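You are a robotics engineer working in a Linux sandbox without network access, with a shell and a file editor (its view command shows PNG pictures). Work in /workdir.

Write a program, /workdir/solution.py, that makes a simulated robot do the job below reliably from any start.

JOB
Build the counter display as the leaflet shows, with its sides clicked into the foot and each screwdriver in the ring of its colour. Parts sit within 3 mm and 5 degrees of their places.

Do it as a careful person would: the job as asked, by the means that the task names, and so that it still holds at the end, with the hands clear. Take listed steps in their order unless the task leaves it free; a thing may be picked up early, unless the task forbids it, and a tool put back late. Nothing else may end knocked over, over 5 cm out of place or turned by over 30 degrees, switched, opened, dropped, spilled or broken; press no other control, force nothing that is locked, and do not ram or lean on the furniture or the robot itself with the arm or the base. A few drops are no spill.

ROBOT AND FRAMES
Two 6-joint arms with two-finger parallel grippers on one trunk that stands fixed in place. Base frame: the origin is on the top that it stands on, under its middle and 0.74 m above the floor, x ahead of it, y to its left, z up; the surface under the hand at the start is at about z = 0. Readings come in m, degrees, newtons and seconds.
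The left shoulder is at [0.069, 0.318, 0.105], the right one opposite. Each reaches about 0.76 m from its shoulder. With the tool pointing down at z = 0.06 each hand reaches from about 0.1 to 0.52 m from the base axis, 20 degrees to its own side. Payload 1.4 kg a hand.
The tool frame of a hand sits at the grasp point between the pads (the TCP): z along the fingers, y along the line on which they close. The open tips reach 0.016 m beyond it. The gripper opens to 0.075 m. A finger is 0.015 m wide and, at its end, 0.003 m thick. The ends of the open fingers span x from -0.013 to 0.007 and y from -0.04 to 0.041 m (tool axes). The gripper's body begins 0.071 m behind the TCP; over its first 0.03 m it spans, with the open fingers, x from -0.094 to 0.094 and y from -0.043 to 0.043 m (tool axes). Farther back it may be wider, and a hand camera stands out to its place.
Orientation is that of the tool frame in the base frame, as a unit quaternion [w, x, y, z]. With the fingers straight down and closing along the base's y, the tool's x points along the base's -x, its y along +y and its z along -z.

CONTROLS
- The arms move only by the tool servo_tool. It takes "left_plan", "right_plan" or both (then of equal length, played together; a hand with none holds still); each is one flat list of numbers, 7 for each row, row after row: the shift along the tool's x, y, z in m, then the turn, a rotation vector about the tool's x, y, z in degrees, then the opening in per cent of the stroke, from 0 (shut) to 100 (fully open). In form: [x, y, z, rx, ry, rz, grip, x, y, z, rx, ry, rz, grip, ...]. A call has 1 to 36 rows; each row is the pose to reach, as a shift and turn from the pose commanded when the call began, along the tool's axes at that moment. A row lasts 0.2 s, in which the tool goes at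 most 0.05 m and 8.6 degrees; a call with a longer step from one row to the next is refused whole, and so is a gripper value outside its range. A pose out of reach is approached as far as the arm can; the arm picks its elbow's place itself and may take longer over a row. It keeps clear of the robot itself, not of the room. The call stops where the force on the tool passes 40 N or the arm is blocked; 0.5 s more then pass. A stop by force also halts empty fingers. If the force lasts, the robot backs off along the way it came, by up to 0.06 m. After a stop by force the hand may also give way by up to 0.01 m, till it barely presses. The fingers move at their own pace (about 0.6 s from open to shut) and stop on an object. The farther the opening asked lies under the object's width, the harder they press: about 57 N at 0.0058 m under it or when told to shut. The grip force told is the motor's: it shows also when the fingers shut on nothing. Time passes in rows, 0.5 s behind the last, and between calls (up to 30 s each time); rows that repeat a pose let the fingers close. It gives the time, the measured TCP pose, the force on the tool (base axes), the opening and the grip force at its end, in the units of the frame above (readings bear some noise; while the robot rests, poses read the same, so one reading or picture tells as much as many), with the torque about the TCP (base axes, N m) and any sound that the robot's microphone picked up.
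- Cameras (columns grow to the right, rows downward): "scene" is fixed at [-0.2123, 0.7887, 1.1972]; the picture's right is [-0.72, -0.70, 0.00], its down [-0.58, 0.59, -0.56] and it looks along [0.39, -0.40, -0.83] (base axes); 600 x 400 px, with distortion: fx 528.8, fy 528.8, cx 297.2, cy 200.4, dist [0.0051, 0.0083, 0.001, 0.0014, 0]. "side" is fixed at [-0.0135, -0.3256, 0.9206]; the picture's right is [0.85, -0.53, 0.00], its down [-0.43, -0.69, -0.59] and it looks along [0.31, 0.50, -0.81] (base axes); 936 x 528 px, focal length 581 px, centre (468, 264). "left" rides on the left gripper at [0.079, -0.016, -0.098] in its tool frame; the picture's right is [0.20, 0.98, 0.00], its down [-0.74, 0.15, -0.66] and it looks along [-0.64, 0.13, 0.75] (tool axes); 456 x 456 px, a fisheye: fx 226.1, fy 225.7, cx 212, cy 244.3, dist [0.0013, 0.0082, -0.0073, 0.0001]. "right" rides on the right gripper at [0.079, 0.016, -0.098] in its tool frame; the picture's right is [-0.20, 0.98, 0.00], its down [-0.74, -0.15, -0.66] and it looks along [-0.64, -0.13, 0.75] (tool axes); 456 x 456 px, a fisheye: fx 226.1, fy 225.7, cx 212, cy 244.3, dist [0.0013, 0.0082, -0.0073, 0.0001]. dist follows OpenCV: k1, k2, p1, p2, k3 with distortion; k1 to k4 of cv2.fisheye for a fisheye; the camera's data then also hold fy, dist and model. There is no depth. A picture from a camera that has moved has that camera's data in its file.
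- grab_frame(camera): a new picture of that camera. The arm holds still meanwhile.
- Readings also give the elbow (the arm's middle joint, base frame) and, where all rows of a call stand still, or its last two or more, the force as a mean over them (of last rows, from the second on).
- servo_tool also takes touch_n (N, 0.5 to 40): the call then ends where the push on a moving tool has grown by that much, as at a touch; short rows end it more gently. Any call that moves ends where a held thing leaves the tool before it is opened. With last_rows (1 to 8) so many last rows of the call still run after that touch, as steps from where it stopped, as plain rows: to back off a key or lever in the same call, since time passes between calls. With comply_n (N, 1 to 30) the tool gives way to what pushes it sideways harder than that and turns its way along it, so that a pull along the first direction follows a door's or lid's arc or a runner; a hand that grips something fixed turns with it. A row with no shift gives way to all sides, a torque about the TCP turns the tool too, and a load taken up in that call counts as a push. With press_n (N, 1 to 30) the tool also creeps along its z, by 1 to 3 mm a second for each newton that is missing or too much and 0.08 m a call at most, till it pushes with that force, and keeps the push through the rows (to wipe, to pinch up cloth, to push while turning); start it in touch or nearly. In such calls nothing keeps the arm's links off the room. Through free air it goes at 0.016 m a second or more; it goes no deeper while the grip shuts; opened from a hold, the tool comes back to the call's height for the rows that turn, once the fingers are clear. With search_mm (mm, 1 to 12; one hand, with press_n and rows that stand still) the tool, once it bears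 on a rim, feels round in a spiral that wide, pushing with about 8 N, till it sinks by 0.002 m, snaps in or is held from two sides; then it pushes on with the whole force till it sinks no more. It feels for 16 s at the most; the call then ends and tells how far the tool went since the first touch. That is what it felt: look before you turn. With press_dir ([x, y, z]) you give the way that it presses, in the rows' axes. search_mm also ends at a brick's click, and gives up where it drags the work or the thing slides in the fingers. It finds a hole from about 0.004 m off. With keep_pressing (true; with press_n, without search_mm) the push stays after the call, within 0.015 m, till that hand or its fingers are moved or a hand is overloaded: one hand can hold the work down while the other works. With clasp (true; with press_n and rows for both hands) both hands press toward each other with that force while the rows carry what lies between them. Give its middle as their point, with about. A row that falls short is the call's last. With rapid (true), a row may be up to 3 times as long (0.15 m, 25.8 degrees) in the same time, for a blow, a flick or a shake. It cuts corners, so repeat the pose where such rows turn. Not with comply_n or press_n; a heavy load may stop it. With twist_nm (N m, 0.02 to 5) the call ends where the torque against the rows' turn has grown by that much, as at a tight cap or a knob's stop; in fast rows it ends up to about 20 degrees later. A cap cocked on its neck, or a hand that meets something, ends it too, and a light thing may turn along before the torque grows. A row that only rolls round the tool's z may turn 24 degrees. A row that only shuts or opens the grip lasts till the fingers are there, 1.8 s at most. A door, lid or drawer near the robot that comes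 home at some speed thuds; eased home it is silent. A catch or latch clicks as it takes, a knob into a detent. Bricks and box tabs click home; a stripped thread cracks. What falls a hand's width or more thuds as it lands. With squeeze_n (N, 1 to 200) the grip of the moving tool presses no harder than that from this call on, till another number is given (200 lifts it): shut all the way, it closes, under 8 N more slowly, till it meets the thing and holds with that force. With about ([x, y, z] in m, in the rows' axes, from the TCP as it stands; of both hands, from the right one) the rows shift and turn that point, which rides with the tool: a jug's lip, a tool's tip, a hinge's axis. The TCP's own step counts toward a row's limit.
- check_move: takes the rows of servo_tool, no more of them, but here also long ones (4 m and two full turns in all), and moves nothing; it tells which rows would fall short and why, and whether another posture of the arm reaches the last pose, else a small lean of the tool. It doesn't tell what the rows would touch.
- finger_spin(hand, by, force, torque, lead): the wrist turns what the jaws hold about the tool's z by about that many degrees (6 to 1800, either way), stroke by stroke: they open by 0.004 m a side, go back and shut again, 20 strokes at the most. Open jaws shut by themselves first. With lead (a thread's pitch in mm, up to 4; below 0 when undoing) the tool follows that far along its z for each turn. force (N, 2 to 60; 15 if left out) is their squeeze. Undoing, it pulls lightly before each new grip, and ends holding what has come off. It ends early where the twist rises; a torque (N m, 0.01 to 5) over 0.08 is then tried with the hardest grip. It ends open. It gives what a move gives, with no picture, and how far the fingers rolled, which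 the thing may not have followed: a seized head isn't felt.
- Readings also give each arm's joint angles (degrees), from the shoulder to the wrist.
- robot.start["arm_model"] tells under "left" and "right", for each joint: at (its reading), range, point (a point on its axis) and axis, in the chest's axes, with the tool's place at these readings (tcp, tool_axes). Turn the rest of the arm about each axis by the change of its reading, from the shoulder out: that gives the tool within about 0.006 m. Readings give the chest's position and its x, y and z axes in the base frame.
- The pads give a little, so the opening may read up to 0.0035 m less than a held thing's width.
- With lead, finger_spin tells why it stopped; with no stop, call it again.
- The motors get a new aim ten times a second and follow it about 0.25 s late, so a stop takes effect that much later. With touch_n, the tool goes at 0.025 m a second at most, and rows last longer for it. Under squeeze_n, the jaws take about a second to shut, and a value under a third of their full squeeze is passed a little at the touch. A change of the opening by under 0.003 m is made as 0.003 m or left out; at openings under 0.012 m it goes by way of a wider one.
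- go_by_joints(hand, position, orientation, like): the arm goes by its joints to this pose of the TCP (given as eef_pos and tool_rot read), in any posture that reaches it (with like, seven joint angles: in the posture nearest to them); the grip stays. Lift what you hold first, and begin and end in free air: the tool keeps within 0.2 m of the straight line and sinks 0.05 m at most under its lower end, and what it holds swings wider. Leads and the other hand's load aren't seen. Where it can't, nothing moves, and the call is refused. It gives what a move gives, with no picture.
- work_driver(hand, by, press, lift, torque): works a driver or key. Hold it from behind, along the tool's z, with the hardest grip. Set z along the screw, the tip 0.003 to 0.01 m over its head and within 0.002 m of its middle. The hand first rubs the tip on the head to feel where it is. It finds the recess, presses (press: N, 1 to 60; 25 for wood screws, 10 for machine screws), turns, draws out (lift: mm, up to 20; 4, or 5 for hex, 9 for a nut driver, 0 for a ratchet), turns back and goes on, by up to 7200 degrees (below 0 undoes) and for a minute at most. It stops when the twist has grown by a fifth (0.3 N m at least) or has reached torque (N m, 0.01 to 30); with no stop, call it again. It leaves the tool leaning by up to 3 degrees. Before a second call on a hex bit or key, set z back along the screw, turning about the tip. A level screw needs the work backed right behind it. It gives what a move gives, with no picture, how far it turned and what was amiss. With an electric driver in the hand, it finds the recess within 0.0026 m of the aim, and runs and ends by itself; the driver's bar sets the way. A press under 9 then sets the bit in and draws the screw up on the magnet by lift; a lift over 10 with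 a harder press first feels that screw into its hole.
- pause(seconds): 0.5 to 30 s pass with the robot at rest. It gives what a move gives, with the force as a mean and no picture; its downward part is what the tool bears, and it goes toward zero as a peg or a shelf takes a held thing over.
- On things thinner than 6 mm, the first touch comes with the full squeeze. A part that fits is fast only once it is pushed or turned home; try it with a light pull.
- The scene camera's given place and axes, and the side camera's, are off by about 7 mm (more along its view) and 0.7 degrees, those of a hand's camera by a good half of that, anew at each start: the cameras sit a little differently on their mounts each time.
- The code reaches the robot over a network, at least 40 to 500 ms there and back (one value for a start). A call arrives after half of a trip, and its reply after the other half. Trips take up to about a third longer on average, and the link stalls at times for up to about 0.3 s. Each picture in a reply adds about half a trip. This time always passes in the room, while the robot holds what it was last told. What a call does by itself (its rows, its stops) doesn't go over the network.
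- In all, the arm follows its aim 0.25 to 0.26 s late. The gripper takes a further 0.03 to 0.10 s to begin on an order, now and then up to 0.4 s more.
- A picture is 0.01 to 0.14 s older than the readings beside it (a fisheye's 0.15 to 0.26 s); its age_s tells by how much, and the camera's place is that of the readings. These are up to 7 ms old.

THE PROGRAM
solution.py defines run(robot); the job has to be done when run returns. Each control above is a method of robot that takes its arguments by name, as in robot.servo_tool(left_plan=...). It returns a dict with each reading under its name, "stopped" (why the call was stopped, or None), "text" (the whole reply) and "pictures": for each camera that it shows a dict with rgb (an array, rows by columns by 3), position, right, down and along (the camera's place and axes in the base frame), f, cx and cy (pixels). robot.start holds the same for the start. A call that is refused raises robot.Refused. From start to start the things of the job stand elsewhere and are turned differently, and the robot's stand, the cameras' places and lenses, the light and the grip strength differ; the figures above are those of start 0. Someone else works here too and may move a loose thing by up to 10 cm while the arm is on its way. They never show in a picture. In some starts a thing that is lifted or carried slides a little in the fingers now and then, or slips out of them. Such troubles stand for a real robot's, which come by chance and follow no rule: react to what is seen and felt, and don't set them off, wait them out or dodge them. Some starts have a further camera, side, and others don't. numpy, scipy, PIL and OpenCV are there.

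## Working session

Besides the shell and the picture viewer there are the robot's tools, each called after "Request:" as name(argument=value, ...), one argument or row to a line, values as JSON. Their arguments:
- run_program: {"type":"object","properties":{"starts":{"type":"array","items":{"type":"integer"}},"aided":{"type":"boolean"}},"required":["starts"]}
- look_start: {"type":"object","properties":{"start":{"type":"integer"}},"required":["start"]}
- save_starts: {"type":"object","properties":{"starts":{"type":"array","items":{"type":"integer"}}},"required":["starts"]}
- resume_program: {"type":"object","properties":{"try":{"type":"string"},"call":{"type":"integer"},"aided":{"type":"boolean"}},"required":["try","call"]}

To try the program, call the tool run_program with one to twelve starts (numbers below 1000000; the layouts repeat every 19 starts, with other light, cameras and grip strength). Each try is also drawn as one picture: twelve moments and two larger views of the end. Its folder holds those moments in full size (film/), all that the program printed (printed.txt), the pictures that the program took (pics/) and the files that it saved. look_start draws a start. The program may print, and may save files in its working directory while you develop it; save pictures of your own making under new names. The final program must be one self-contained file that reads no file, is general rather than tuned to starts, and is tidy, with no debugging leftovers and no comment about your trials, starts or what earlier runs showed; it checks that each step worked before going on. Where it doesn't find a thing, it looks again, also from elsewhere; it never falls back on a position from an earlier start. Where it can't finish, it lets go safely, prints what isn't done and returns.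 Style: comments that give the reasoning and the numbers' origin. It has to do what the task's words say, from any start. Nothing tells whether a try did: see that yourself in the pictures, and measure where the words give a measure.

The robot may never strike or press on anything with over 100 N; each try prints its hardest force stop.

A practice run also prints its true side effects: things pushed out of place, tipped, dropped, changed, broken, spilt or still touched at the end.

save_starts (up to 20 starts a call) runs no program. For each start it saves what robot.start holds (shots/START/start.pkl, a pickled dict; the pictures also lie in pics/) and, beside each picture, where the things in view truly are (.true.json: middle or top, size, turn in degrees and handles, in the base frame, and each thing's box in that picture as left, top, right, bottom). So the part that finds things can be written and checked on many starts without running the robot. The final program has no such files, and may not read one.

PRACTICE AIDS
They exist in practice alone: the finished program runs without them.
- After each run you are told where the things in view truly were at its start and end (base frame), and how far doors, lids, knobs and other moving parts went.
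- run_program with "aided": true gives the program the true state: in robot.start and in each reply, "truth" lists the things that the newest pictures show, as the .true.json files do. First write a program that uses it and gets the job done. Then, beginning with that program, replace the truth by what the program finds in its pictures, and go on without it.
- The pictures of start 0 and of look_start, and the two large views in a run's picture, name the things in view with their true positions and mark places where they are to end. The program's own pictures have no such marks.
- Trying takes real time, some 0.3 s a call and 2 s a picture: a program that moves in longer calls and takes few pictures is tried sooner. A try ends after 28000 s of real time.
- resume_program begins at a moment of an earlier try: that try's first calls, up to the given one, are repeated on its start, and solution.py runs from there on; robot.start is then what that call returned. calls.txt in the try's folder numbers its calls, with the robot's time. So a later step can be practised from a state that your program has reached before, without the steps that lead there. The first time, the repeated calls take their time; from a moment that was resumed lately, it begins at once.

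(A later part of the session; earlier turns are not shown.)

```bash
cd /workdir; sed -n 330,640p src/c_vision.py
```

```text
    """The edges of one thing that a picture should show, and how the picture bears them out."""

    def __init__(self, picture, thing, shape, eye, boxes):
        self.picture, self.thing = picture, thing
        relative = inverse(eye) @ thing.place()
        edges = shape.edges
        toward = unit(inverse(relative)[:3, 3] - edges[:, :3])
        first, second = (edges[:, 6:9] * toward).sum(1), (edges[:, 9:12] * toward).sum(1)
        kinds, rim = edges[:, 13].copy(), edges[:, 13] == RIM
        outline = rim & (first * second < 0)
        crease = rim & (np.minimum(first, second) > 0.15) & ((edges[:, 6:9] * edges[:, 9:12]).sum(1) < 0.3)
        kinds[outline] = OUTLINE
        keep = (kinds == OUTLINE) | crease | (~rim & (first > 0.2))
        # Round a hole the colour lies outside, so `away` always leads off the colour.
        away = edges[:, 9:12] + edges[:, 6:9] * rim[:, None] * np.where(outline, 1, -1)[:, None]
        local = carry(relative, edges[:, :3])
        pixels = picture.pixels(local)
        tangent = (picture.pixels(local + 1e-4 * edges[:, 3:6] @ relative[:3, :3].T) - pixels) / 1e-4
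        length = np.linalg.norm(tangent, axis=1)
        facing = keep.sum()
        keep &= picture.within(pixels, 5) & (local[:, 2] > 0.01) & (length > 1e-3)
        if boxes is not None and keep.any():
            keep[keep] = ~hidden(eye[:3, 3], carry(eye, local[keep]), boxes)
        normals = unit(tangent[:, ::-1] * [1, -1])
        side = picture.pixels(local + 1e-4 * away @ relative[:3, :3].T) - pixels
        self.normals = (normals * np.sign((normals * side).sum(1))[:, None])[keep]
        self.points, self.colours, self.kinds = edges[keep, :3], edges[keep, 12], kinds[keep]
        # Samples closer than about 4 pixels share their grain, so together they count as one.
        self.worth = np.minimum(length[keep] * 3.5 * MM / 4, 1)
        self.share, self.support = keep.sum() / max(facing, 1), 0.0

    def project(self, eye):
        """Pixels, and their shift along the normals for a step of the thing in base axes."""
        points = carry(self.thing.place(), self.points)
        local = carry(inverse(eye), points)
        pixels = self.picture.pixels(local)
        moved = self.picture.pixels(local + 1e-5 * eye[:3, None, :3])
        gradient = ((moved - pixels) * self.normals).sum(-1).T / 1e-5
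        return pixels, np.c_[gradient, np.cross(points, gradient)]

    def measure(self, eye, cover, limit):
        pixels, rows = self.project(eye)
        self.reach = np.clip(2.5 * np.sqrt(((rows @ cover) * rows).sum(1) + 0.6), 2, limit)
        offsets, self.clear = self.picture.trace(pixels, self.normals, self.reach, self.colours, self.kinds)
        self.found = pixels + offsets[:, None] * self.normals
        self.support = (self.worth * (np.abs(offsets) < 1.2) * (self.clear > 0.2)).sum() / self.worth.sum()

    def equations(self, eye):
        """Six equations of unit noise for the thing's step against the camera."""
        pixels, rows = self.project(eye)
        miss = ((self.found - pixels) * self.normals).sum(1)
        noise = self.reach / 4
        weights = self.worth * self.clear / (noise ** 2 + miss ** 2)
        weights = weights / (1 + (weights * noise ** 2).sum() / 150)   # errors of the shape don't average out
        reduced = np.linalg.qr(np.vstack([np.c_[rows, miss] * np.sqrt(weights)[:, None], np.zeros((7, 7))]), "r")
        return reduced[:6, :6], reduced[:6, 6]


def borne_out(sights, thing):
    """The support (see Sight) for a thing together with all that stands on it."""
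    own = [sight for sight in sights if sight.thing.rides(thing)]
    return sum(sight.support * sight.worth.sum() for sight in own) / (sum(sight.worth.sum() for sight in own) + 1e-9)


class World:
    def __init__(self, start):
        self.nodes, self.trial, self.cover = [], np.zeros(0), np.zeros((0, 0))
        self.rng = np.random.default_rng(0)
        self.breadth = (0.0, 0.0)   # the y of the job's outermost things
        self.arms = {hand: Arm(self, hand, start) for hand in HANDS}
        # The fixed cameras are off by about 7 mm, more along their view, and 0.7 degrees.
        self.cameras = {name: self.arms[name].camera if name in HANDS else
                        Node(self, name, None, camera_pose(data), sigma=spread((6, 6, 10), 0.6))
                        for name, data in start["pictures"].items()}
        shapes = {"foot": foot_shape(), "rest": rest_shape(), "leaflet": leaflet_shape(), "sign": sign_shape()}
        shapes.update(dict.fromkeys(("first side", "second side"), side_shape()))
        shapes.update({name: rail_shape(rings) for name, rings in RINGS.items()})
        shapes.update({name: driver_shape(colour, colour in RINGS["two-hole rail"]) for name, colour in DRIVERS.items()})
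        self.things = {name: Node(self, name, shape=shape) for name, shape in shapes.items()}

    def allot(self, node, sigma):
        span = slice(len(self.trial), len(self.trial) + len(sigma))
        self.nodes.append(node)
        self.trial = np.zeros(span.stop)
        self.cover = np.pad(self.cover, (0, len(sigma)))
        self.cover[span, span] = np.diag(sigma ** 2)
        return span

    def known(self):
        return [thing for thing in self.things.values() if thing.root().pose is not None]

    def boxes(self):
        return gather([(thing.place(), thing.shape.boxes, thing.shape.shrink) for thing in self.known()])

    def arm_boxes(self):
        return join(*(arm.boxes() for arm in self.arms.values()))

    def picture(self, name, data):
        picture = Picture(self.cameras[name], data)
        picture.balance(picture.camera.place())
        return picture

    def commit(self, cover):
        for node in self.nodes:
            node.commit()
        self.trial, self.cover = np.zeros(len(self.trial)), (cover + cover.T) / 2

    def save(self):
        return [dict(vars(node)) for node in self.nodes], self.cover.copy()

    def restore(self, saved):
        for node, fields in zip(self.nodes, saved[0]):
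            vars(node).update(fields)
        self.trial, self.cover = np.zeros(len(self.trial)), saved[1].copy()

    def sights(self, picture, things):
        eye = picture.camera.place()
        boxes = join(self.arm_boxes(), self.boxes()) if things else None
        sights = [Sight(picture, thing, thing.shape, eye, boxes) for thing in things]
        return [sight for sight in sights if sight.worth.sum() > 6]

    def fit(self, picture, choose, limits):
        """Moves the trial state till the edges agree, with ever shorter searches. `choose` gives the
        sights for the present state. Gives them and the new covariance; commit makes both last."""
        camera, cover, sights = picture.camera, self.cover, []
        for k, limit in enumerate(limits):
            sights = choose() if k % 2 == 0 else sights
            if not sights:
                break
            slopes = [sight.thing.slope() - camera.slope() for sight in sights]
            eye = camera.place()
            for sight, slope in zip(sights, slopes):
                sight.measure(eye, slope @ (0.5 ** (2 * k) * self.cover + cover) @ slope.T / (1 + (k == 0)), limit)
            for _ in range(2):
                eye = camera.place()
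                rows, misses = zip(*(sight.equations(eye) for sight in sights))
                rows = np.vstack([row @ slope for row, slope in zip(rows, slopes)])
                gain = np.linalg.solve(rows @ self.cover @ rows.T + np.eye(len(rows)), rows @ self.cover).T
                self.trial = gain @ (np.concatenate(misses) + rows @ self.trial)
            cover = self.cover - gain @ rows @ self.cover
        return sights, cover

    def fit_fingers(self, picture):
        """The open fingers show how the camera sits on the hand."""
        arm = picture.camera.parent
        shape = finger_shape(arm.width)
        _, cover = self.fit(picture, lambda: [Sight(picture, arm, shape, picture.camera.place(), None)],
                            (14, 9, 6, 4, 3, 2, 2))
        self.commit(cover)

    def blur(self, picture, things):
        """By about how many pixels the things as a whole may be off in the picture."""
        eye = picture.camera.place()
        middle = np.mean([thing.place()[:3, 3] for thing in things], 0)
        slope = adjoint(shift(*-middle)) @ (np.mean([thing.slope() for thing in things], 0) - picture.camera.slope())
        off = np.sqrt(np.trace(slope[:3] @ self.cover @ slope[:3].T))
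        return picture.data["f"] * off / max(np.linalg.norm(middle - eye[:3, 3]), 0.2)

    def aim(self, picture, things):
        """Where edges could be mixed up, first tries many poses of the camera against the things' colours."""
        camera, boxes = picture.camera, self.arm_boxes()
        places = [thing.place() for thing in things]
        slope = adjoint(inverse(camera.place())) @ (camera.slope() - np.mean([t.slope() for t in things], 0))
        prior = slope @ self.cover @ slope.T + np.diag(spread(0.1, 0.01) ** 2)
        eye, mean, cover = camera.place(), np.zeros(6), 2 * prior
        for count in (1500, 500, 300, 300):
            steps = self.rng.multivariate_normal(mean, cover, count, method="cholesky")
            change = eye @ inverse(eye @ from_step(steps))
            score = -0.01 * (steps @ np.linalg.inv(prior) * steps).sum(1)
            for thing, place in zip(things, places):
                value, seen = picture.probe(thing.shape, change @ place, eye, boxes)
                score += value + seen
            best = steps[np.argsort(-score)[:15]]
            mean, cover = best.mean(0), np.cov(best.T) + 0.1 * cover
        self.trial = self.cover @ slope.T @ np.linalg.solve(prior, mean)

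    def guess(self, picture, shape, stance, low, high):
        """Where on the table, between two corners, the picture's colours fit a shape that rests in
        this stance. Gives the best few poses with their scores."""
        eye, boxes, rng = picture.camera.place(), self.arm_boxes(), self.rng
        inner = shape.probes[shape.probes[:, 4] > 0]
        places = []
        for probe in rng.choice(inner, 12):
            point = carry(stance, probe[:3])
            spots = np.c_[rng.uniform(np.subtract(low, 0.1), np.add(high, 0.1), (30000, 2)), np.full(30000, point[2])]
            pixels = picture.pixels(carry(inverse(eye), spots))
            spots = spots[picture.within(pixels) & (sample(picture.likeness(int(probe[3])), pixels[None])[0] > 0.5)]
            if len(spots):
                yaws = rng.uniform(-180, 180, 900)
                places.append(np.c_[(rng.choice(spots, 900) - carry(turn(2, yaws), point))[:, :2], yaws])
        if not places:
            return []

        def poses(rows):
            return shift(rows[:, 0], rows[:, 1]) @ turn(2, rows[:, 2]) @ stance

        def score(rows):
            value, seen = picture.probe(shape, poses(rows), eye, boxes)
            return np.where(((rows[:, :2] > low) & (rows[:, :2] < high)).all(1), value / (seen + 0.25), -1)

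        places = np.vstack(places)
        scores, starts = score(places), []
        for _ in range(12):
            starts.append(places[scores.argmax()])
            apart = places - starts[-1]
            scores[(np.hypot(*apart[:, :2].T) < 0.025) & (np.abs(wrap(apart[:, 2])) < 20)] = -2
        best = np.array(starts)
        for scale in (1, 0.6, 0.35, 0.2):
            tries = best[:, None] + rng.normal(size=(len(best), 100, 3)) * np.multiply([0.009, 0.009, 6], scale)
            order = np.argsort(-score(tries.reshape(-1, 3)).reshape(len(best), -1), 1)[:, :5, None]
            best = np.take_along_axis(tries, order, 1).mean(1)
        scores, found = score(best), []
        for k in np.argsort(-scores):
            if scores[k] > max(0.25, 0.75 * scores.max()) and all(
                    np.hypot(*(best[k] - best[j])[:2]) > 0.008 or abs(wrap(best[k, 2] - best[j, 2])) > 8 for j in found):
                found.append(k)
        return [(poses(best[[k]])[0], scores[k]) for k in found[:4]]

    def members(self, thing):
        return [other for other in self.things.values() if other.rides(thing)]

    def colours(self, picture, thing, place):
        """A shape with the probes of a thing and of all that stands on it, less those that they
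        would hide from each other at about this place."""
        members, shape = self.members(thing), Shape()
        if len(members) == 1:
            return thing.shape
        eye = carry(inverse(place), picture.camera.place()[:3, 3])
        for member in members:
            probes = member.shape.probes
            points = carry(member.pose_in(thing), probes[:, :3])
            others = gather([(other.pose_in(thing), other.shape.boxes, 0) for other in members if other is not member])
            # Where a colour must not be, what stands behind counts as well.
            clear = ~hidden(eye, points + (points - eye) * (probes[:, 4:] < 0), others)
            shape.probes = np.vstack([shape.probes, np.c_[points, probes[:, 3:]][clear]])
        return shape

    def find(self, picture, thing, low, high, mark=0):
        """Looks for a thing that rests on the table or in the rest. It counts as found where its
        colours fit and most of its edges are there. Gives the new mark, if that beats the old one."""
        camera, before, members = picture.camera, self.save(), self.members(thing)
        best, last = before, thing.lost if thing.pose is None else thing.place()
        for stance, sigma in thing.shape.stances:
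            for pose, score in self.guess(picture, self.colours(picture, thing, last), stance, low, high):
                if self.taken(thing, pose):
                    continue
                if thing.name in ("foot", "rest") and last is not None and pose[:3, 0] @ last[:3, 0] < 0:
                    pose = pose @ turn(2, 180)   # they look alike from both ends
                # The guess shares the camera's error, which may be far more than its own.
                thing.reset(camera, inverse(camera.place()) @ pose, np.zeros(6))
                thing.loosen(spread((5, 5, 10), (3, 3, 4)), inverse(stance))
                thing.settle(stance, sigma)
                sights, cover = self.fit(picture, lambda: self.sights(picture, members), (8, 6, 4, 3, 2, 2))
                self.commit(cover)
                support = borne_out(sights, thing)
                if support > thing.shape.proof - 0.1 * (len(members) > 1):
                    new = score + support * (0.5 + 0.5 * max(sight.share for sight in sights))
                    best, mark = (self.save(), new) if new > mark else (best, mark)
                self.restore(before)
        self.restore(best)
        return mark

    def find_near(self, picture, thing, sights):
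        """Checks whether a thing on the table fits better somewhere near by, where someone may have put it."""
        place = thing.place()
        value, seen = picture.probe(self.colours(picture, thing, place), place[None], picture.camera.place(), self.arm_boxes())
        share = max((sight.share for sight in sights if sight.thing.rides(thing)), default=0)
        mark = max(value[0] / (seen[0] + 0.25) + borne_out(sights, thing) * (0.5 + 0.5 * share) + 0.2, 0.9)
        return self.find(picture, thing, place[:2, 3] - 0.14, place[:2, 3] + 0.14, mark) > mark

    def refit(self, picture, thing, sigma, about=np.eye(4)):
        """For a thing that may have moved farther than its edges are searched for: starts from many
        poses and keeps the one that the picture bears out best. Gives its support."""
        before = self.save()
        best, mark, support = before, 0, 0
        for k in range(14):
            thing.pose = thing.pose @ about @ from_step(self.rng.normal(size=6) * sigma * min(k / 5, 1.3)) @ inverse(about)
            thing.loosen(sigma / 2, about)
            sights, cover = self.fit(picture, lambda: self.sights(picture, [thing]), (10, 7, 5, 3, 2, 2))
            self.commit(cover)
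            if sights and sights[0].support ** 3 * sights[0].worth.sum() > 1.1 * mark:
                best, mark, support = self.save(), sights[0].support ** 3 * sights[0].worth.sum(), sights[0].support
            self.restore(before)
        self.restore(best if support > 0.55 else before)
        return support

    def taken(self, thing, pose):
        """Whether the thing would lie inside another one there."""
        middle = carry(pose, thing.shape.boxes[:, 0].mean(0))
        return any(other.distance(middle) < 0.003 for other in self.known() if not other.rides(thing))

    def find_in_rest(self, picture):
        """The rest looks alike from both ends; what stands in it tells which is which."""
        rest, before = self.things["rest"], self.save()
        parts, best, mark = [self.things[name] for name in IN_REST], before, 0.7
        for flip in (0, 180):
            rest.turn_over(turn(2, flip))
            for part in parts:
                part.reset(rest, IN_REST[part.name], np.maximum(part.shape.stances[0][1], spread(0.7, 0.4)))
            sights, cover = self.fit(picture, lambda: self.sights(picture, [rest, *parts]), (6, 4, 3, 3, 2, 2))
            self.commit(cover)
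            supports = [sight.support for sight in sights if sight.thing in parts and sight.worth.sum() > 20]
            if len(supports) == len(parts) and np.mean(supports) > mark:
                best, mark = self.save(), np.mean(supports)
            self.restore(before)
        self.restore(best)
```

```bash
cd /workdir; cat src/d_planner.py src/e_robot.py
```

```text
# ---------------------------------------------------------------------------------------------
# Keeping clear of the room
# ---------------------------------------------------------------------------------------------

FAR = 0.03            # clearances beyond this don't matter
TRAVEL_GAP = 0.02     # the arm trails its aim and cuts corners by a centimetre or so
JOINT_REACH = np.array([0.35, 0.4, 0.35, 0.25, 0.17, 0.1]) * np.pi / 180   # m that the hand sweeps per degree


def fixtures(world):
    """Boxes round the trunk, and over the neighbouring work, which is not looked at: its parts are
    under 65 mm high and its leaflets stand in line with ours."""
    room = Shape()
    room.box((-400, -55, 0), (50, 55, 900))
    room.box((700, -1500, 0), (900, 1500, 900))
    for y in (-300, 300):
        room.box((24, y - 100, 0), (96, y + 100, 8))
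        room.box((25, y - 35, 0), (95, y + 35, 140))
    for near, far, height in ((world.breadth[0] / MM - 45, -1500, 65), (world.breadth[1] / MM + 130, 1500, 40)):
        room.box((130, near, 0), (700, far, height))
        room.box((540, near, 0), (700, far, 280))
    return gather([(np.eye(4), room.boxes, 0)])


class Space:
    """The free room for one arm with the given opening. `load` is a thing and its pose in the hand.
    The other arm counts as it stands or at `other_joints`, and `berth` wider."""

    def __init__(self, world, arm, width, load=None, ignore=(), others=True, other_joints=None, berth=0.0):
        self.world, self.arm = world, arm
        self.spheres = arm_spheres(width)
        camera = arm.camera.pose @ shift(z=-0.012)
        self.spheres[-1] = np.vstack([self.spheres[-1], [*camera[:3, 3], 0.022]])
        if load:
            skin = carry(load[1], load[0].shape.skin())   # it may have turned in the pads by 3 degrees
            self.spheres[-1] = np.vstack([self.spheres[-1], np.c_[skin, 0.05 * np.linalg.norm(skin, axis=1)]])
        boxes = [fixtures(world), *(gather([(t.place(), t.shape.boxes, 0)]) for t in world.known()
                                    if not t.rides(arm) and t not in ignore)]
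        for other in world.arms.values():
            if other is not arm and others:
                joints = other.read_joints if other_joints is None else other_joints
                lens = other.links(joints)[-1] @ other.camera.pose @ shift(z=-0.012)
                poses, half = join(other.boxes(joints), (lens[None], np.full((1, 3), 0.025)))
                boxes.append((poses, half + berth))
        self.poses, self.half = join(*boxes)
        self.local = inverse(self.poses)
        self.bounds = (np.abs(self.poses[:, :3, :3]) @ self.half[..., None])[..., 0] + FAR

    def clearance(self, joints, low=False):
        """The least distance to anything for each posture of a stack. A low hand may skim the table."""
        links = self.arm.links(joints)
        parts = [carry(pose, spheres[:, :3]) for pose, spheres in zip(links[1:], self.spheres)]
        points, radii = np.concatenate(parts, 1), np.concatenate(self.spheres)[:, 3]
        out = np.minimum((points[..., 2] - radii).min(1) * (20 if low else 1), FAR)
        for link, middle, half in ((links[1], (0, 0, 0.13), (0.035, 0.04, 0.15)), (links[2], (0.09, 0, 0.05), (0.11, 0.03, 0.04))):
            own = box_distance(carry(inverse(link), parts[-1]) - middle, np.array(half)) - self.spheres[-1][:, 3]
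            out = np.minimum(out, own.min(1))
        return np.minimum(out, self.distance(points, radii))

    def distance(self, points, radii):
        """The least distance to the room's boxes for each set of spheres in a stack."""
        out = np.full(len(points), FAR)
        least, most = (points - radii[:, None]).min(1), (points + radii[:, None]).max(1)
        middles = self.poses[:, None, :3, 3]
        near = ((least < middles + self.bounds[:, None]) & (most > middles - self.bounds[:, None])).all(-1)
        for k in np.flatnonzero(near.any(1)):
            distance = box_distance(carry(self.local[k], points[near[k]]), self.half[k]) - radii
            out[near[k]] = np.minimum(out[near[k]], distance.min(1))
        return out

    def rate(self, *stages, need=0.003):
        """How safely the hand can take true poses: up to 1, and under 0 where it can't. Each stage
        is a stack, and the worst stage counts."""
        out = np.ones(len(stages[0]))
        for tools in stages:
            for part in np.array_split(np.flatnonzero(out > 0), len(out) // 400 + 1):
                if len(part):
                    joints, room = self.arm.solve(tools[part])
                    out[part] = np.minimum(out[part], (room - 2) / 10)
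                    joints, part = joints[out[part] > 0], part[out[part] > 0]
                if len(part):
                    out[part] = np.minimum(out[part], (self.clearance(joints, low=True) - need) / 0.008)
        return out

    def route(self, start, goal):
        """Postures from start to goal with free straight joint moves between them. Two trees of
        such moves grow from the ends till they meet; then the way is pulled taut."""
        ends, rng = np.array([start, goal]), self.world.rng
        gaps, room, gain = self.clearance(ends), min(joint_room(ends).min() - 1, 3), 0.12

        def length(steps):
            return np.linalg.norm(steps * JOINT_REACH, axis=-1)

        def advance(a, b):
            """The postures from a toward b, as far as they are free, and whether that is all the way.
            Near its ends, a way only has to gain room step by step."""
            line = np.linspace(a, b, int(length(b - a) / 0.012) + 2)[1:]
            wanted = np.minimum((gaps - 0.002 + gain * length(line[:, None] - ends)).min(1), TRAVEL_GAP)
            free = np.logical_and.accumulate((self.clearance(line) > wanted) & (joint_room(line) > room))
            return line[free], free[-1]

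        def grow(tree, target):
            """Each tree holds its postures, and for each the way to it from the root."""
            nodes, ways = tree
            near = length(np.array(nodes) - target).argmin()
            line, reached = advance(nodes[near], target)
            for node in line[::-1][::5][::-1]:
                nodes.append(node)
                ways.append([*ways[near], node])
            return reached

        trees = [([end], [[end]]) for end in ends]
        for k in range(4000):
            gain = 0.12 if k < 1000 else 0.04
            own, other = trees[k % 2], trees[1 - k % 2]
            if k:
                about = own[0][rng.integers(len(own[0]))] if rng.uniform() < 0.5 else start + rng.uniform() * (goal - start)
                grow(own, about + rng.normal(size=6) * rng.choice([0.3, 1, 1.6]) * [20, 20, 20, 25, 25, 35])
            if grow(other, own[0][-1]):
                way = trees[0][1][-1] + trees[1][1][-1][-2::-1]
                break
        else:
            raise Trouble(f"no free way for the {self.arm.name} arm")
        for _ in range(100 * (len(way) > 2)):
            i, j = np.sort(rng.choice(len(way) - 1, 2, replace=False)) if len(way) > 2 else (0, 0)
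            a, b = (way[n] + rng.choice([out, rng.uniform()]) * (way[n + 1] - way[n]) for n, out in ((i, 0), (j, 1)))
            shorter = [*way[:i + 1], a, b, *way[j + 1:]]
            shorter = [shorter[0], *(q for p, q in zip(shorter, shorter[1:]) if length(q - p) > 1e-9)]
            # Each corner costs a stop, which is worth about 50 mm of way.
            if (length(np.diff(shorter, axis=0)) + 0.05).sum() < (length(np.diff(way, axis=0)) + 0.05).sum() and advance(a, b)[1]:
                way = shorter
        return way
# ---------------------------------------------------------------------------------------------
# Moving and looking
# ---------------------------------------------------------------------------------------------

STROKE = 0.075
# Degrees that each joint gives per N m, measured by pressing: its motor's spring and its flex.
GIVE = np.array([0.72, 0.77, 0.87, 6.0, 6.3, 6.3])
PARK = {"left": np.array([70.0, -35, 105, 55, 0, 0]), "right": np.array([-45.0, -35, 105, 55, 0, 0])}
TABLE = (np.array([0.0, -0.65]), np.array([0.62, 0.9]))   # the part of the table that the arms reach
SURE = 1.35   # a mark from World.find that only the thing itself gets
# Postures that keep the hand over 0.24 m high. The second set is for what the first did not show.
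SWEEPS = [{"left": [(10, -25, 95, 75, 0, 0), (-25, -15, 85, 80, -20, -45), (-60, -30, 100, 80, 15, 10),
                    (25, -5, 75, 80, 25, 50), (50, -40, 103, 82, -5, -10), (80, -30, 100, 80, -20, 20)],
           "right": [(5, -35, 100, 82, 0, 0), (35, -15, 85, 80, 20, 45), (65, -5, 75, 80, -20, -20)]},
          {"left": [(100, -10, 80, 80, 0, 60), (35, 5, 65, 80, 0, -60), (-10, -45, 104, 82, 0, 0),
                    (-45, 5, 65, 80, 0, 60), (-70, -10, 80, 80, 0, -60)],
           "right": [(-20, -10, 80, 80, 0, -50), (25, -40, 103, 82, 0, 0), (50, 10, 60, 80, 0, 60)]}]


class Worker:
    def __init__(self, robot):
        self.robot, self.world = robot, World(robot.start)
        self.things, self.arms = self.world.things, self.world.arms
        self.grips = dict.fromkeys(HANDS, 100.0)
        self.sounds = ""
        for hand in HANDS:
            self.world.fit_fingers(self.world.picture(hand, robot.start["pictures"][hand]))

    def play(self, arm, reads, grip=None, slack=None):
        """Sends poses, given as they would be read in free air. arm.aim is that pose for the
        present command. A move with `slack` is a free one: it teaches how far the arm comes to rest
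        off its command, and counts as held up where that changes by more than the way explains."""
        far, turned = gap(np.array([arm.aim, *reads[:-1]]), np.array(reads))
        way = np.maximum(far, 0.003 * turned).sum()
        if grip is not None:
            self.grips[arm.name] = float(np.clip(100 * grip / STROKE, 0, 100))
        for k in range(0, len(reads), 26):   # so few rows never turn by half a turn
            steps = to_step(inverse(arm.aim) @ np.array(reads[k:k + 26]))
            rows = np.c_[steps[:, :3], np.degrees(steps[:, 3:]), np.full(len(steps), self.grips[arm.name])]
            try:
                reply = self.robot.servo_tool(**{arm.name + "_plan": rows.ravel().tolist()})
            except self.robot.Refused as refusal:
                raise Trouble(f"a move was refused: {refusal}") from None
            self.sounds += str(reply.get("heard", ""))
            for each in self.arms.values():
                each.note(reply)
            if reply["stopped"]:
                arm.aim = arm.read
                raise Trouble(f"the {arm.name} arm was stopped: {reply['stopped']}")
            arm.aim = reads[k + len(steps) - 1]
        if slack:
            if gap(arm.aim, arm.read)[0] > slack + min(0.15 * way, 0.02):
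                raise Trouble(f"the {arm.name} arm was held up")
            # Each rest scatters by about 0.8 mm, so a short move is believed only by half.
            arm.aim = between(arm.aim, arm.read, min(1.0, 0.5 + way / 0.04))

    def line(self, arm, joints, pace=0.012):
        """Readings on the straight way to a posture. The last is repeated, as the arm follows late."""
        goal = link_poses(arm.base, joints)[-1]
        far, turned = gap(arm.aim, goal)
        count = int(max(far, turned * 0.003) / pace) + 1
        return [*between(arm.aim, goal, np.arange(1, count + 1) / count), goal, goal]

    def posture(self, arm, tool):
        joints, room = arm.solve(tool)
        if room < -1 or not np.allclose(arm.links(joints)[-1], tool, atol=0.003):
            raise Trouble(f"out of the {arm.name} arm's reach")
        return joints

    def move(self, arm, tool, tolerance=0.003, pace=0.012):
        """Goes straight to a true pose, then works off what friction left over."""
        for _ in range(4):
            self.play(arm, self.line(arm, self.posture(arm, tool), pace), slack=max(2 * tolerance, 0.007))
            far, turned = gap(arm.place(), tool)
            if max(far, turned * 0.002) < tolerance:
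                break

    def exert(self, arm, tool, wrench, pace):
        """Holds a true pose and exerts a force and a torque (about the base's origin). The joints
        are springs, so each is aimed beyond its place by its own share of the load; a plain aim
        along the force would tip the wrist."""
        joints = self.posture(arm, tool)
        self.play(arm, self.line(arm, joints + GIVE * (wrench @ joint_axes(*arm.truth(joints))), pace))

    def bear(self, arm, tool, force=0.0, pace=0.004):
        """Holds a true pose and bears down with a force."""
        down = np.array([0, 0, -force])
        self.exert(arm, tool, np.r_[down, np.cross(tool[:3, 3], down)], pace)

    def held(self, arm):
        return next((thing for thing in self.world.known() if thing.parent is arm), None)

    def space(self, arm, **options):
        thing = self.held(arm)
        return Space(self.world, arm, arm.width, thing and (thing, thing.pose), **options)

    def travel(self, arm, joints):
        """Goes to a posture by a free way."""
        way, reads = self.space(arm).route(arm.read_joints, joints), []
        for a, b in zip(way, way[1:]):
            poses = link_poses(arm.base, np.linspace(a, b, 20))[-1]
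            far, turned = gap(poses[:-1], poses[1:])
            count = int(19 * max(far.max() / 0.036, turned.max() / 6.5) * np.pi / 2) + 1
            shares = (1 - np.cos(np.pi * np.arange(1, count + 1) / count)) / 2   # eases in and out
            reads += list(link_poses(arm.base, a + np.outer(shares, b - a))[-1])
        self.play(arm, reads + reads[-1:] * 2, slack=0.01)

    def grip(self, arm, width):
        self.play(arm, [arm.aim] * 2, width)

    def snap(self, name):
        return self.world.picture(name, self.robot.grab_frame(camera=name)["pictures"][name])

    def look(self, name, picture=None):
        """Fits a new picture. Gives the sights by thing; those that it doesn't bear out change nothing."""
        world, picture = self.world, picture or self.snap(name)
        things, doubted, aimed = world.known(), {}, False
        for thing in things:
            if thing.parent in self.arms.values():
                thing.loosen(spread(0.3, 0.3), inverse(thing.pose))
        while True:
            standing = [s.thing for s in world.sights(picture, things) if not s.thing.rides(picture.camera.parent)]
            if standing and (aimed or world.blur(picture, standing) > 4):
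                world.aim(picture, standing)
            sights, cover = world.fit(picture, lambda: world.sights(picture, things), (10, 7, 5, 3, 2, 2))
            weak = [sight for sight in sights if sight.support < 0.45]
            if not weak:
                world.commit(cover)
                break
            world.trial = np.zeros(len(world.trial))
            if not aimed and len(weak) > 0.5 * len(sights):
                aimed = True
                continue
            doubted.update({sight.thing: sight for sight in weak})
            things = [thing for thing in things if thing not in doubted]
        return picture, {**doubted, **{sight.thing: sight for sight in sights}}

    def rise(self, arm):
        """Straight up from the start, till the hand is above everything. That high, the wrist only
        reaches with the fingers tilted outward."""
        tool, yaw = arm.place(), turn(2, arm.read_joints[0])
        goal = shift(*tool[:2, 3], 0.29) @ yaw @ turn(1, -36) @ inverse(shift(*tool[:3, 3]) @ yaw) @ tool
        self.move(arm, goal, 0.02, pace=0.02)

    def discover(self, picture, sights, marks):
        """Looks in a picture for all that is not yet surely found. The parts lie round the foot."""
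        foot, rest = self.things["foot"], self.things["rest"]
        for thing in self.things.values():
            if thing in sights and sights[thing].support < 0.3 and sights[thing].worth.sum() > 20:
                marks[thing] = 0
            if thing.name in IN_REST or (thing.name in DRIVERS and not picture.fisheye) or marks[thing] > SURE:
                continue
            if thing is foot:
                marks[thing] = self.world.find(picture, thing, *TABLE, marks[thing])
            elif foot.pose is not None and not any(other.parent is thing for other in self.things.values()):
                middle = foot.place()[:2, 3]
                marks[thing] = self.world.find(picture, thing, np.maximum(TABLE[0], middle - 0.5),
                                               np.minimum(TABLE[1], middle + 0.5), marks[thing])
        if rest.pose is not None and self.things["sign"].pose is None and picture.fisheye:
            self.world.find_in_rest(picture)

    def survey(self):
        """Finds all parts. The sweeps, with the wrists turned this way and that, also show the arms' errors."""
        marks = dict.fromkeys(self.things.values(), 0)
        for hand, arm in self.arms.items():
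            if arm.place()[2, 3] < 0.2:
                self.rise(arm)
            self.travel(arm, PARK[hand])
        for name in self.world.cameras:
            if name not in HANDS:
                self.discover(*self.look(name), marks)
        for sweeps in SWEEPS:
            for hand, arm in self.arms.items():
                for joints in sweeps[hand]:
                    self.travel(arm, np.array(joints, float))
                    picture = self.snap(hand)
                    self.world.fit_fingers(picture)
                    self.discover(*self.look(hand, picture), marks)
                self.travel(arm, PARK[hand])
            missing = [thing.name for thing in self.things.values() if thing.pose is None]
            if not missing:
                break
        if set(missing) - {"leaflet"}:
            raise Trouble("not found: " + ", ".join(missing))
        across = [thing.place()[1, 3] for thing in self.world.known() if thing.name not in RINGS]
        self.world.breadth = (min(across), max(across))
```

```bash
cd /workdir; cat src/f_grasps.py
```

```text
# ---------------------------------------------------------------------------------------------
# Ways to hold each part, and the choice among them
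# ---------------------------------------------------------------------------------------------

TIP_REACH, TIP_FRONT = 0.016, 0.007   # the fingers' ends in the tool's z and x
GOOD = 0.35   # a rating (see Space.rate) that leaves room for the errors of a real grip
BUILD_X, BUILD_HEADING = 0.33, -4   # the foot's x and heading at which the arms reach all of the display best


class Holds:
    """Tool poses in a thing's axes, each with a cost. `width` is the thing's between the pads,
    `opening` the fingers' on the way in, `lift` how far up it is free, `back` how far the hand
    draws back till the fingers are clear of it."""

    def __init__(self, poses, costs, width, opening, lift, back):
        self.poses, self.costs = poses, costs
        self.width, self.opening, self.lift, self.back = width, opening, lift, back


def tilted(degrees):
    """Fingers down, then tilted toward +x; the camera is on the side of -x."""
    return turn(1, -degrees) @ DOWN


def tip_depth(tilt):
    """How far the fingers' ends lie under the TCP."""
    return TIP_REACH * np.cos(np.radians(tilt)) + TIP_FRONT * np.abs(np.sin(np.radians(tilt)))


def foot_holds():
    """By the 15 mm wall between a slot and the end. 11 mm deep, the finger in the slot is 6 mm thick."""
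    end, way, tilt = grid([-1, 1], [0, 180], [-30, -15, 0, 15, 30])
    poses = shift(0, end * 0.1225, 0.015 + tip_depth(tilt)) @ turn(2, way) @ tilted(tilt)
    return Holds(poses, np.abs(tilt) / 100, 0.015, 0.021, 0.0, 0.03)


def side_holds():
    """By the upper step, right over the tab, so that the push for the click goes straight."""
    x, z, tilt = grid([-0.005, 0.003, 0.012, 0.02], [0.08, 0.088, 0.096], np.arange(10, 56, 5))
    costs = np.abs(tilt - 30) / 60 + np.abs(x) * 10 + (z > 0.09) * 0.15
    return Holds(shift(x, 0, z) @ tilted(tilt), costs, 0.009, 0.032, 0.03, 0.04)


def rail_holds(lower):
    """Across its width, with the tips just over the table. The lower rail ends 10 mm before the upper
    one, where a finger is 12 to 18 mm thick: it is taken less deep, with the fingers' thick backs raised."""
    y, way, tilt = grid(np.arange(-0.075, 0.076, 0.015), [-90, 90], [-5, 5, 15, 25] if lower else np.arange(-30, 41, 10))
    # Gripped a little toward the camera's far end, both slots are in the picture.
    costs = np.abs(y + 0.015 * np.sign(way)) * 8 + np.abs(tilt) / (40 if lower else 100)
    poses = shift(0, y, (0.006 if lower else 0.003) + tip_depth(tilt)) @ turn(2, way) @ tilted(tilt)
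    return Holds(poses, costs, 0.04, 0.058, 0.025, 0.025)


def sign_holds():
    """By its upper edge or its ends. Off the middle, its weight twists it in the pads."""
    y, z, way, tilt = grid(np.arange(-0.11, 0.111, 0.02), [0.058, 0.078, 0.098], [-90, 90], np.arange(-30, 101, 10))
    # The fingers reach at most 45 mm in over an edge, and don't lie along one.
    along = np.sign(way) * np.sin(np.radians(tilt))
    depth = np.minimum((0.11 - z) / np.maximum(np.cos(np.radians(tilt)), 1e-3), (0.13 + y * np.sign(along)) / (np.abs(along) + 1e-3))
    keep = (depth < 0.045) & ((z < 0.09) | (np.abs(tilt) < 75))
    return Holds((shift(0, y, z) @ turn(2, way) @ tilted(tilt))[keep], np.abs(y[keep]) * 3, 0.005, 0.032, 0.042, 0.06)


def driver_holds(shape):
    """By the handle's thick part, across the corners that stand out as it lies. Beside something
    tall the hand also leans sideways."""
    along, way, tilt, lean = grid([0.034] if shape.butt < 0.08 else [0.058, 0.074], [0, 180],
                                  [-33, -20, -10, 0, 10, 20, 27, 33], [0, -13, 13])
    height = 0.002 + tip_depth(tilt) * np.cos(np.radians(lean)) + 0.024 * np.abs(np.sin(np.radians(lean)))
    lying = shift(-along, 0, 0.0125) @ turn(0, lean) @ up(height - 0.0125) @ turn(1, -tilt) @ turn(2, way) @ DOWN
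    # The fingers should point toward the tip: then the hand slopes down when the driver is upright.
    costs = np.abs(tilt - 23) / 100 + np.abs(along - 0.6 * shape.butt) * 5 + np.abs(lean) / 25
    return Holds(inverse(shape.stances[0][0]) @ lying, costs, 0.027, 0.044, 0.03, 0.035)


def holds_for(thing):
    if thing.name in DRIVERS:
        return driver_holds(thing.shape)
    if thing.name in RINGS:
        return rail_holds(thing.name == "two-hole rail")
    return sign_holds() if thing.name == "sign" else side_holds()


def up(height):
    return shift(z=height)


def worth(*ratings):
    """Ratings of the stages of one plan as one number: mostly the worst counts."""
    least = np.minimum.reduce(np.broadcast_arrays(*ratings))
    return np.where(least > 0, least + sum(ratings) / (2 * len(ratings)), -np.inf)


def footprint(thing, levels):
    """Points round a thing that lies on each of these level poses, just clear of what it lies on."""
    outline = np.unique(carry(thing.shape.stances[0][0], thing.shape.skin(0.02))[:, :2].round(4), axis=0)
    return carry(levels, np.c_[outline, np.full(len(outline), 0.013)])


def floor_room(world, points, ignore):
    """The room round each set of points in a stack, the arms left aside."""
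    return Space(world, world.arms["left"], 0, ignore=ignore, others=False).distance(points, np.zeros(points.shape[1]))


def free_spots(world, thing):
    """Level poses on the table where the thing could lie, the nearest first."""
    rng, count = world.rng, 1500
    level = thing.place() @ inverse(thing.shape.stances[0][0])
    here = [*level[:2, 3], heading(level[:3, 0])]
    low, high = [0.095, world.breadth[0], -np.inf], [0.48, world.breadth[1], np.inf]
    rows = np.vstack([np.clip(here + rng.normal(size=(count, 3)) * [0.05, 0.05, 20], low, high),
                      rng.uniform([*low[:2], here[2] - 180], [*high[:2], here[2] + 180], (count, 3))])
    rows = rows[np.argsort(np.linalg.norm((rows - here) * [1, 1, 0.002], axis=1))]
    levels = shift(rows[:, 0], rows[:, 1]) @ turn(2, rows[:, 2])
    return levels[floor_room(world, footprint(thing, levels), [thing]) > 0.012]


def turning_way(world):
    """A way for the foot to slide till it faces the robot: to a pivot, round it, and on to where the
    arms can build. Gives its poses, and for each loose part in that way the poses where it could lie."""
    foot, rng, count = world.things["foot"], world.rng, 3000
    loose = [thing for thing in world.known() if thing.name in (*RINGS, *DRIVERS)]
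    here = np.tile([*foot.place()[:2, 3], heading(foot.place()[:3, 0])], (count, 1))
    pivot = here + rng.normal(size=(count, 3)) * [0.04, 0.04, 0]
    end = np.minimum(pivot, 0.38) * [0, 1, 0] + [BUILD_X, 0, BUILD_HEADING] + rng.normal(size=(count, 3)) * [0.012, 0.02, 2]
    corners = [here, pivot, np.c_[pivot[:, :2], end[:, 2]], end]
    rows = np.concatenate([np.linspace(a, b, steps + 1, axis=1)[:, 1:] for a, b, steps in
                           zip(corners, corners[1:], (3, int(abs(here[0, 2]) / 10) + 1, 3))], 1)
    ways = shift(rows[..., 0], rows[..., 1]) @ turn(2, rows[..., 2])
    points = footprint(foot, ways).reshape(count, -1, 3)
    room = floor_room(world, points, [foot, *loose])
    gaps = np.array([thing.distance(points).min(1) for thing in loose])
    blocking = gaps < 0.004
    length = sum(np.linalg.norm((b - a)[:, :2], axis=1) for a, b in zip(corners, corners[1:]))
    # A part that has to be laid aside counts as much as 25 mm of room.
    scores = (np.minimum(room, np.where(blocking, FAR, gaps).min(0)) + room - 0.025 * blocking.sum(0)
              - 0.05 * length - 0.2 * np.abs(end[:, 0] - BUILD_X) - (room < 0.004))
    spots = {thing: free_spots(world, thing) for thing in loose}
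    for _ in range(40):
        best, asides = scores.argmax(), {}
        if room[best] < 0.004:
            break
        way = np.concatenate([[foot.place()], ways[best]])
        for thing, blocks in zip(loose, blocking):
            if blocks[best]:
                swept = carry(way[0] @ inverse(way), footprint(thing, spots[thing]).reshape(-1, 3))
                clear = foot.distance(swept).min(0).reshape(len(spots[thing]), -1).min(1, initial=FAR) > 0.015
                asides[thing] = spots[thing][clear][:30] @ thing.shape.stances[0][0]
                scores[blocks] -= 0.003 * (not clear.any())
        if all(map(len, asides.values())):
            return way, asides
        scores[best] = -1
    raise Trouble("there is no room to turn the foot")


class Planner:
    """Rates the ways to bring one thing to one of its goals (true poses), coming down from `rise`
    over it. Where no hold serves from end to end, a panel changes hands, and a rail or a driver is
    laid down on the way and taken anew."""

    def __init__(self, world, thing, goals, rise, ignore=()):
        self.world, self.thing, self.holds = world, thing, holds_for(thing)
        self.goals, self.rise, self.ignore = goals, rise, [thing, *ignore]
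        self.arms = list(world.arms.values())
        self.fits = self.clear_of_itself()
        # By arm and hold: how it would do at the best of the goals.
        self.wanted = np.array([np.minimum(self.places(arm, self.holds.poses).max(1), self.fits) for arm in self.arms])

    def space(self, arm, width, **options):
        return Space(self.world, arm, width, others=False, **{"ignore": [self.thing], **options})

    def places(self, arm, holds):
        """Ratings by hold and goal."""
        tools = (self.goals @ holds[:, None]).reshape(-1, 4, 4)
        space = self.space(arm, self.holds.width + 0.008, ignore=self.ignore)
        return space.rate(up(self.rise) @ tools, tools, up(self.rise / 2) @ tools,
                          tools @ shift(z=-self.holds.back)).reshape(len(holds), -1)

    def picks(self, arm, places, holds):
        """Ratings for taking the thing up or laying it down, by hold and place."""
        tools = (places @ holds[:, None]).reshape(-1, 4, 4)
        return self.space(arm, self.holds.opening).rate(
            tools, tools @ shift(z=-self.holds.back), up(self.holds.lift) @ tools, need=0.001).reshape(len(holds), -1)

    def clear_of_itself(self):
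        """Ratings of the room between the hand's body and the thing, by hold."""
        spheres = self.space(self.arms[0], self.holds.opening).spheres[-1]
        spheres, boxes = spheres[spheres[:, 2] < -0.07], self.thing.shape.boxes
        points = carry(self.holds.poses, spheres[:, :3])[:, :, None] - boxes[:, 0]
        return np.minimum(((box_distance(points, boxes[:, 1]).min(2) - spheres[:, 3]).min(1) - 0.002) / 0.008, 1)

    def pick(self):
        """The arm and hold to take the thing with."""
        holds = self.holds
        picks = np.array([np.minimum(self.picks(arm, self.thing.place(), holds.poses)[:, 0], self.fits) for arm in self.arms])
        scores = worth(picks, self.wanted) - holds.costs
        if np.minimum(picks, self.wanted).flat[scores.argmax()] < GOOD:
            onward = self.relayed() if self.thing.name in IN_REST else self.set_aside(picks)
            scores = np.maximum(scores, worth(picks, onward) - holds.costs - 0.6)
        if not np.isfinite(scores.max()):
            raise Trouble(f"no hand can take the {self.thing.name} where it is")
        arm, hold = np.unravel_index(scores.argmax(), scores.shape)
        return self.arms[arm], holds.poses[hold]

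    def set_aside(self, picks):
        """Ratings by arm and hold for laying the thing on a better spot."""
        spots, ratings = self.spots()
        onward = np.zeros(picks.shape)
        for k, arm in enumerate(self.arms):
            best = np.argsort(self.holds.costs - 2 * picks[k])[:20]
            onward[k, best] = np.minimum(self.picks(arm, spots, self.holds.poses[best]), ratings).max(1, initial=0)
        return onward

    def spots(self):
        """Free places on the table and on the rest, each rated by how well the thing could go on from there."""
        world, thing, holds, rng = self.world, self.thing, self.holds, self.world.rng
        on_rest = (world.things["rest"].place() @ shift(rng.uniform(-0.06, 0.06, 60), rng.uniform(-0.03, 0.06, 60), REST_TOP * MM)
                   @ turn(2, rng.choice([0, 180], 60) + rng.uniform(-20, 20, 60)))
        on_table = free_spots(world, thing)
        spots = np.concatenate([on_table[::len(on_table) // 250 + 1],
                                on_rest[floor_room(world, footprint(thing, on_rest), [thing]) > 0.012]]) @ thing.shape.stances[0][0]
        ratings = np.zeros(len(spots))
        for arm, wanted in zip(self.arms, self.wanted):
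            best = np.argsort(holds.costs - wanted)[:12]
            picks = np.minimum(self.picks(arm, spots, holds.poses[best]), wanted[best, None])
            ratings = np.maximum(ratings, (picks * (1 - 0.5 * holds.costs[best, None])).max(0))
        order = np.argsort(-ratings)[:100]
        return spots[order], ratings[order]

    def spot(self):
        """Where the hand that holds the thing should lay it down."""
        spots, ratings = self.spots()
        # If the thing has slid deeper between the fingers, it drops the last millimetres.
        scores = worth(self.picks(self.thing.parent, up(0.005) @ spots, inverse(self.thing.pose)[None])[0],
                       np.maximum(ratings, 0.01))
        if not len(spots) or not np.isfinite(scores.max()):
            raise Trouble(f"no place to lay the {self.thing.name} down")
        return spots[scores.argmax()]

    def relayed(self):
        """Ratings by arm and hold for bringing the thing to a goal through one or two changes of hand."""
        holds = self.holds
        apart = np.minimum(hands_apart(holds.poses, holds.poses), self.fits) * (1 - 0.5 * holds.costs)
        once = np.minimum(apart, self.wanted[::-1, None]).max(2)
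        return np.maximum(once, 0.6 * np.minimum(apart, once[::-1, None]).max(2))

    def meeting(self, giver, taker):
        """The posture in which one hand should hold the thing out, and the other's hold."""
        world, holds, k = self.world, self.holds, self.arms.index(taker)
        given = inverse(self.thing.pose)
        onward = np.maximum(self.wanted[k], 0.6 * self.relayed()[k])
        scores = worth(onward, self.fits, hands_apart(given[None], holds.poses)[0]) - holds.costs
        centre = np.array([0.32, 0, 0.28])
        postures = postures_toward(giver, centre, 40000)
        poses = giver.links(postures)[-1] @ self.thing.pose
        middles = carry(poses, self.thing.shape.boxes[:, 0].mean(0))
        keep = np.flatnonzero((np.abs(middles - centre) < [0.12, 0.18, 0.12]).all(1))[:1500]
        stages = [poses[keep] @ given @ shift(z=-back) for back in (0, holds.back)]
        keep = keep[self.space(giver, holds.opening, load=(self.thing, self.thing.pose)).rate(*stages, need=0.02) > 0.8]
        for hold in holds.poses[np.argsort(-scores)[:min(30, np.isfinite(scores).sum())]]:
            stages = [poses[keep] @ hold @ shift(z=-back) for back in (0, holds.back + 0.02)]
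            rated = self.space(taker, holds.opening).rate(*stages, need=0.02)
            for j in np.argsort(-rated)[:min(6, (rated > 0.8).sum())]:
                space = Space(world, taker, holds.opening, other_joints=postures[keep[j]], ignore=[self.thing])
                if space.rate(*(stage[[j]] for stage in stages), need=0.008)[0] > 0.5:
                    return postures[keep[j]], hold
        raise Trouble(f"no way to hand the {self.thing.name} over")


def hands_apart(first, second):
    """Ratings of the room between two hands on one panel, for each pair of holds."""
    x, z, radii = np.array([(-2, 4, 15), (-15, -22, 24), (-30, -48, 36), (-72, -72, 28), (-15, -80, 26),
                            (-44, -120, 33), (-44, -166, 38), (30, -126, 15), (79, -105, 30)]).T * MM
    centres = np.c_[x, 0 * x, z]
    points = carry(second, centres).astype(np.float32)
    gaps = [(np.linalg.norm(points[:, :, None] - own, axis=-1) - radii - radii[:, None]).min((1, 2))
            for own in carry(first, centres).astype(np.float32)]
    # The wrists can't turn far enough for hands that point right at each other.
    facing = np.degrees(np.arccos(np.clip(first[:, :3, 2] @ second[:, :3, 2].T, -1, 1)))
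    return np.minimum(np.minimum((np.array(gaps) - 0.015) / 0.025, (135 - facing) / 25), 1)


def postures_toward(arm, point, count):
    """Random postures, clear of the joints' limits, that reach roughly toward a point."""
    joints = arm.world.rng.uniform([-55, -40, 30, -40, -60, -100], [55, 70, 140, 80, 60, 100], (count, 6))
    joints[:, 0] += heading(point - arm.base[:3, 3])
    return joints[joint_room(joints) > 6]


def plan_view(world, arm, points, facing, others=(None,)):
    """A posture from which the hand's camera shows the points from near by, as nearly against the
    direction `facing` as it can, and clear of these postures of the other arm. Gives a score, too."""
    spaces = [Space(world, arm, arm.width, other_joints=joints, berth=0.01) for joints in others]
    room = join(*(other.boxes() for other in world.arms.values() if other is not arm), world.boxes())
    joints, views = postures_toward(arm, points.mean(0), 20000), [(0, arm.read_joints)]
    for scatter in (8, 4, 0):
        eyes = arm.links(joints)[-1] @ arm.camera.pose
        local = carry(inverse(eyes), points)
        distance = np.linalg.norm(local, axis=-1)
        square = np.clip(unit(eyes[:, :3, 3] - points.mean(0)) @ facing, 0, 0.9)
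        scores = square ** 2 / np.maximum(distance.mean(1), 0.2) * ((local[..., 2] / distance).min(1) > 0.68)
        best = np.argsort(-scores * (joint_room(joints) > 6))[:800]
        for space in spaces:
            best = best[space.clearance(joints[best]) > FAR - MM]
        views += [(scores[k] * (1 - hidden(eyes[k, :3, 3], points, join(room, arm.boxes(joints[k]))).mean()) ** 2, joints[k])
                  for k in best[:120]]
        views.sort(key=lambda view: -view[0])
        joints = np.repeat([view[1] for view in views[:10]], 200, 0)
        joints = joints + scatter * world.rng.normal(size=joints.shape)
    return views[0]
```

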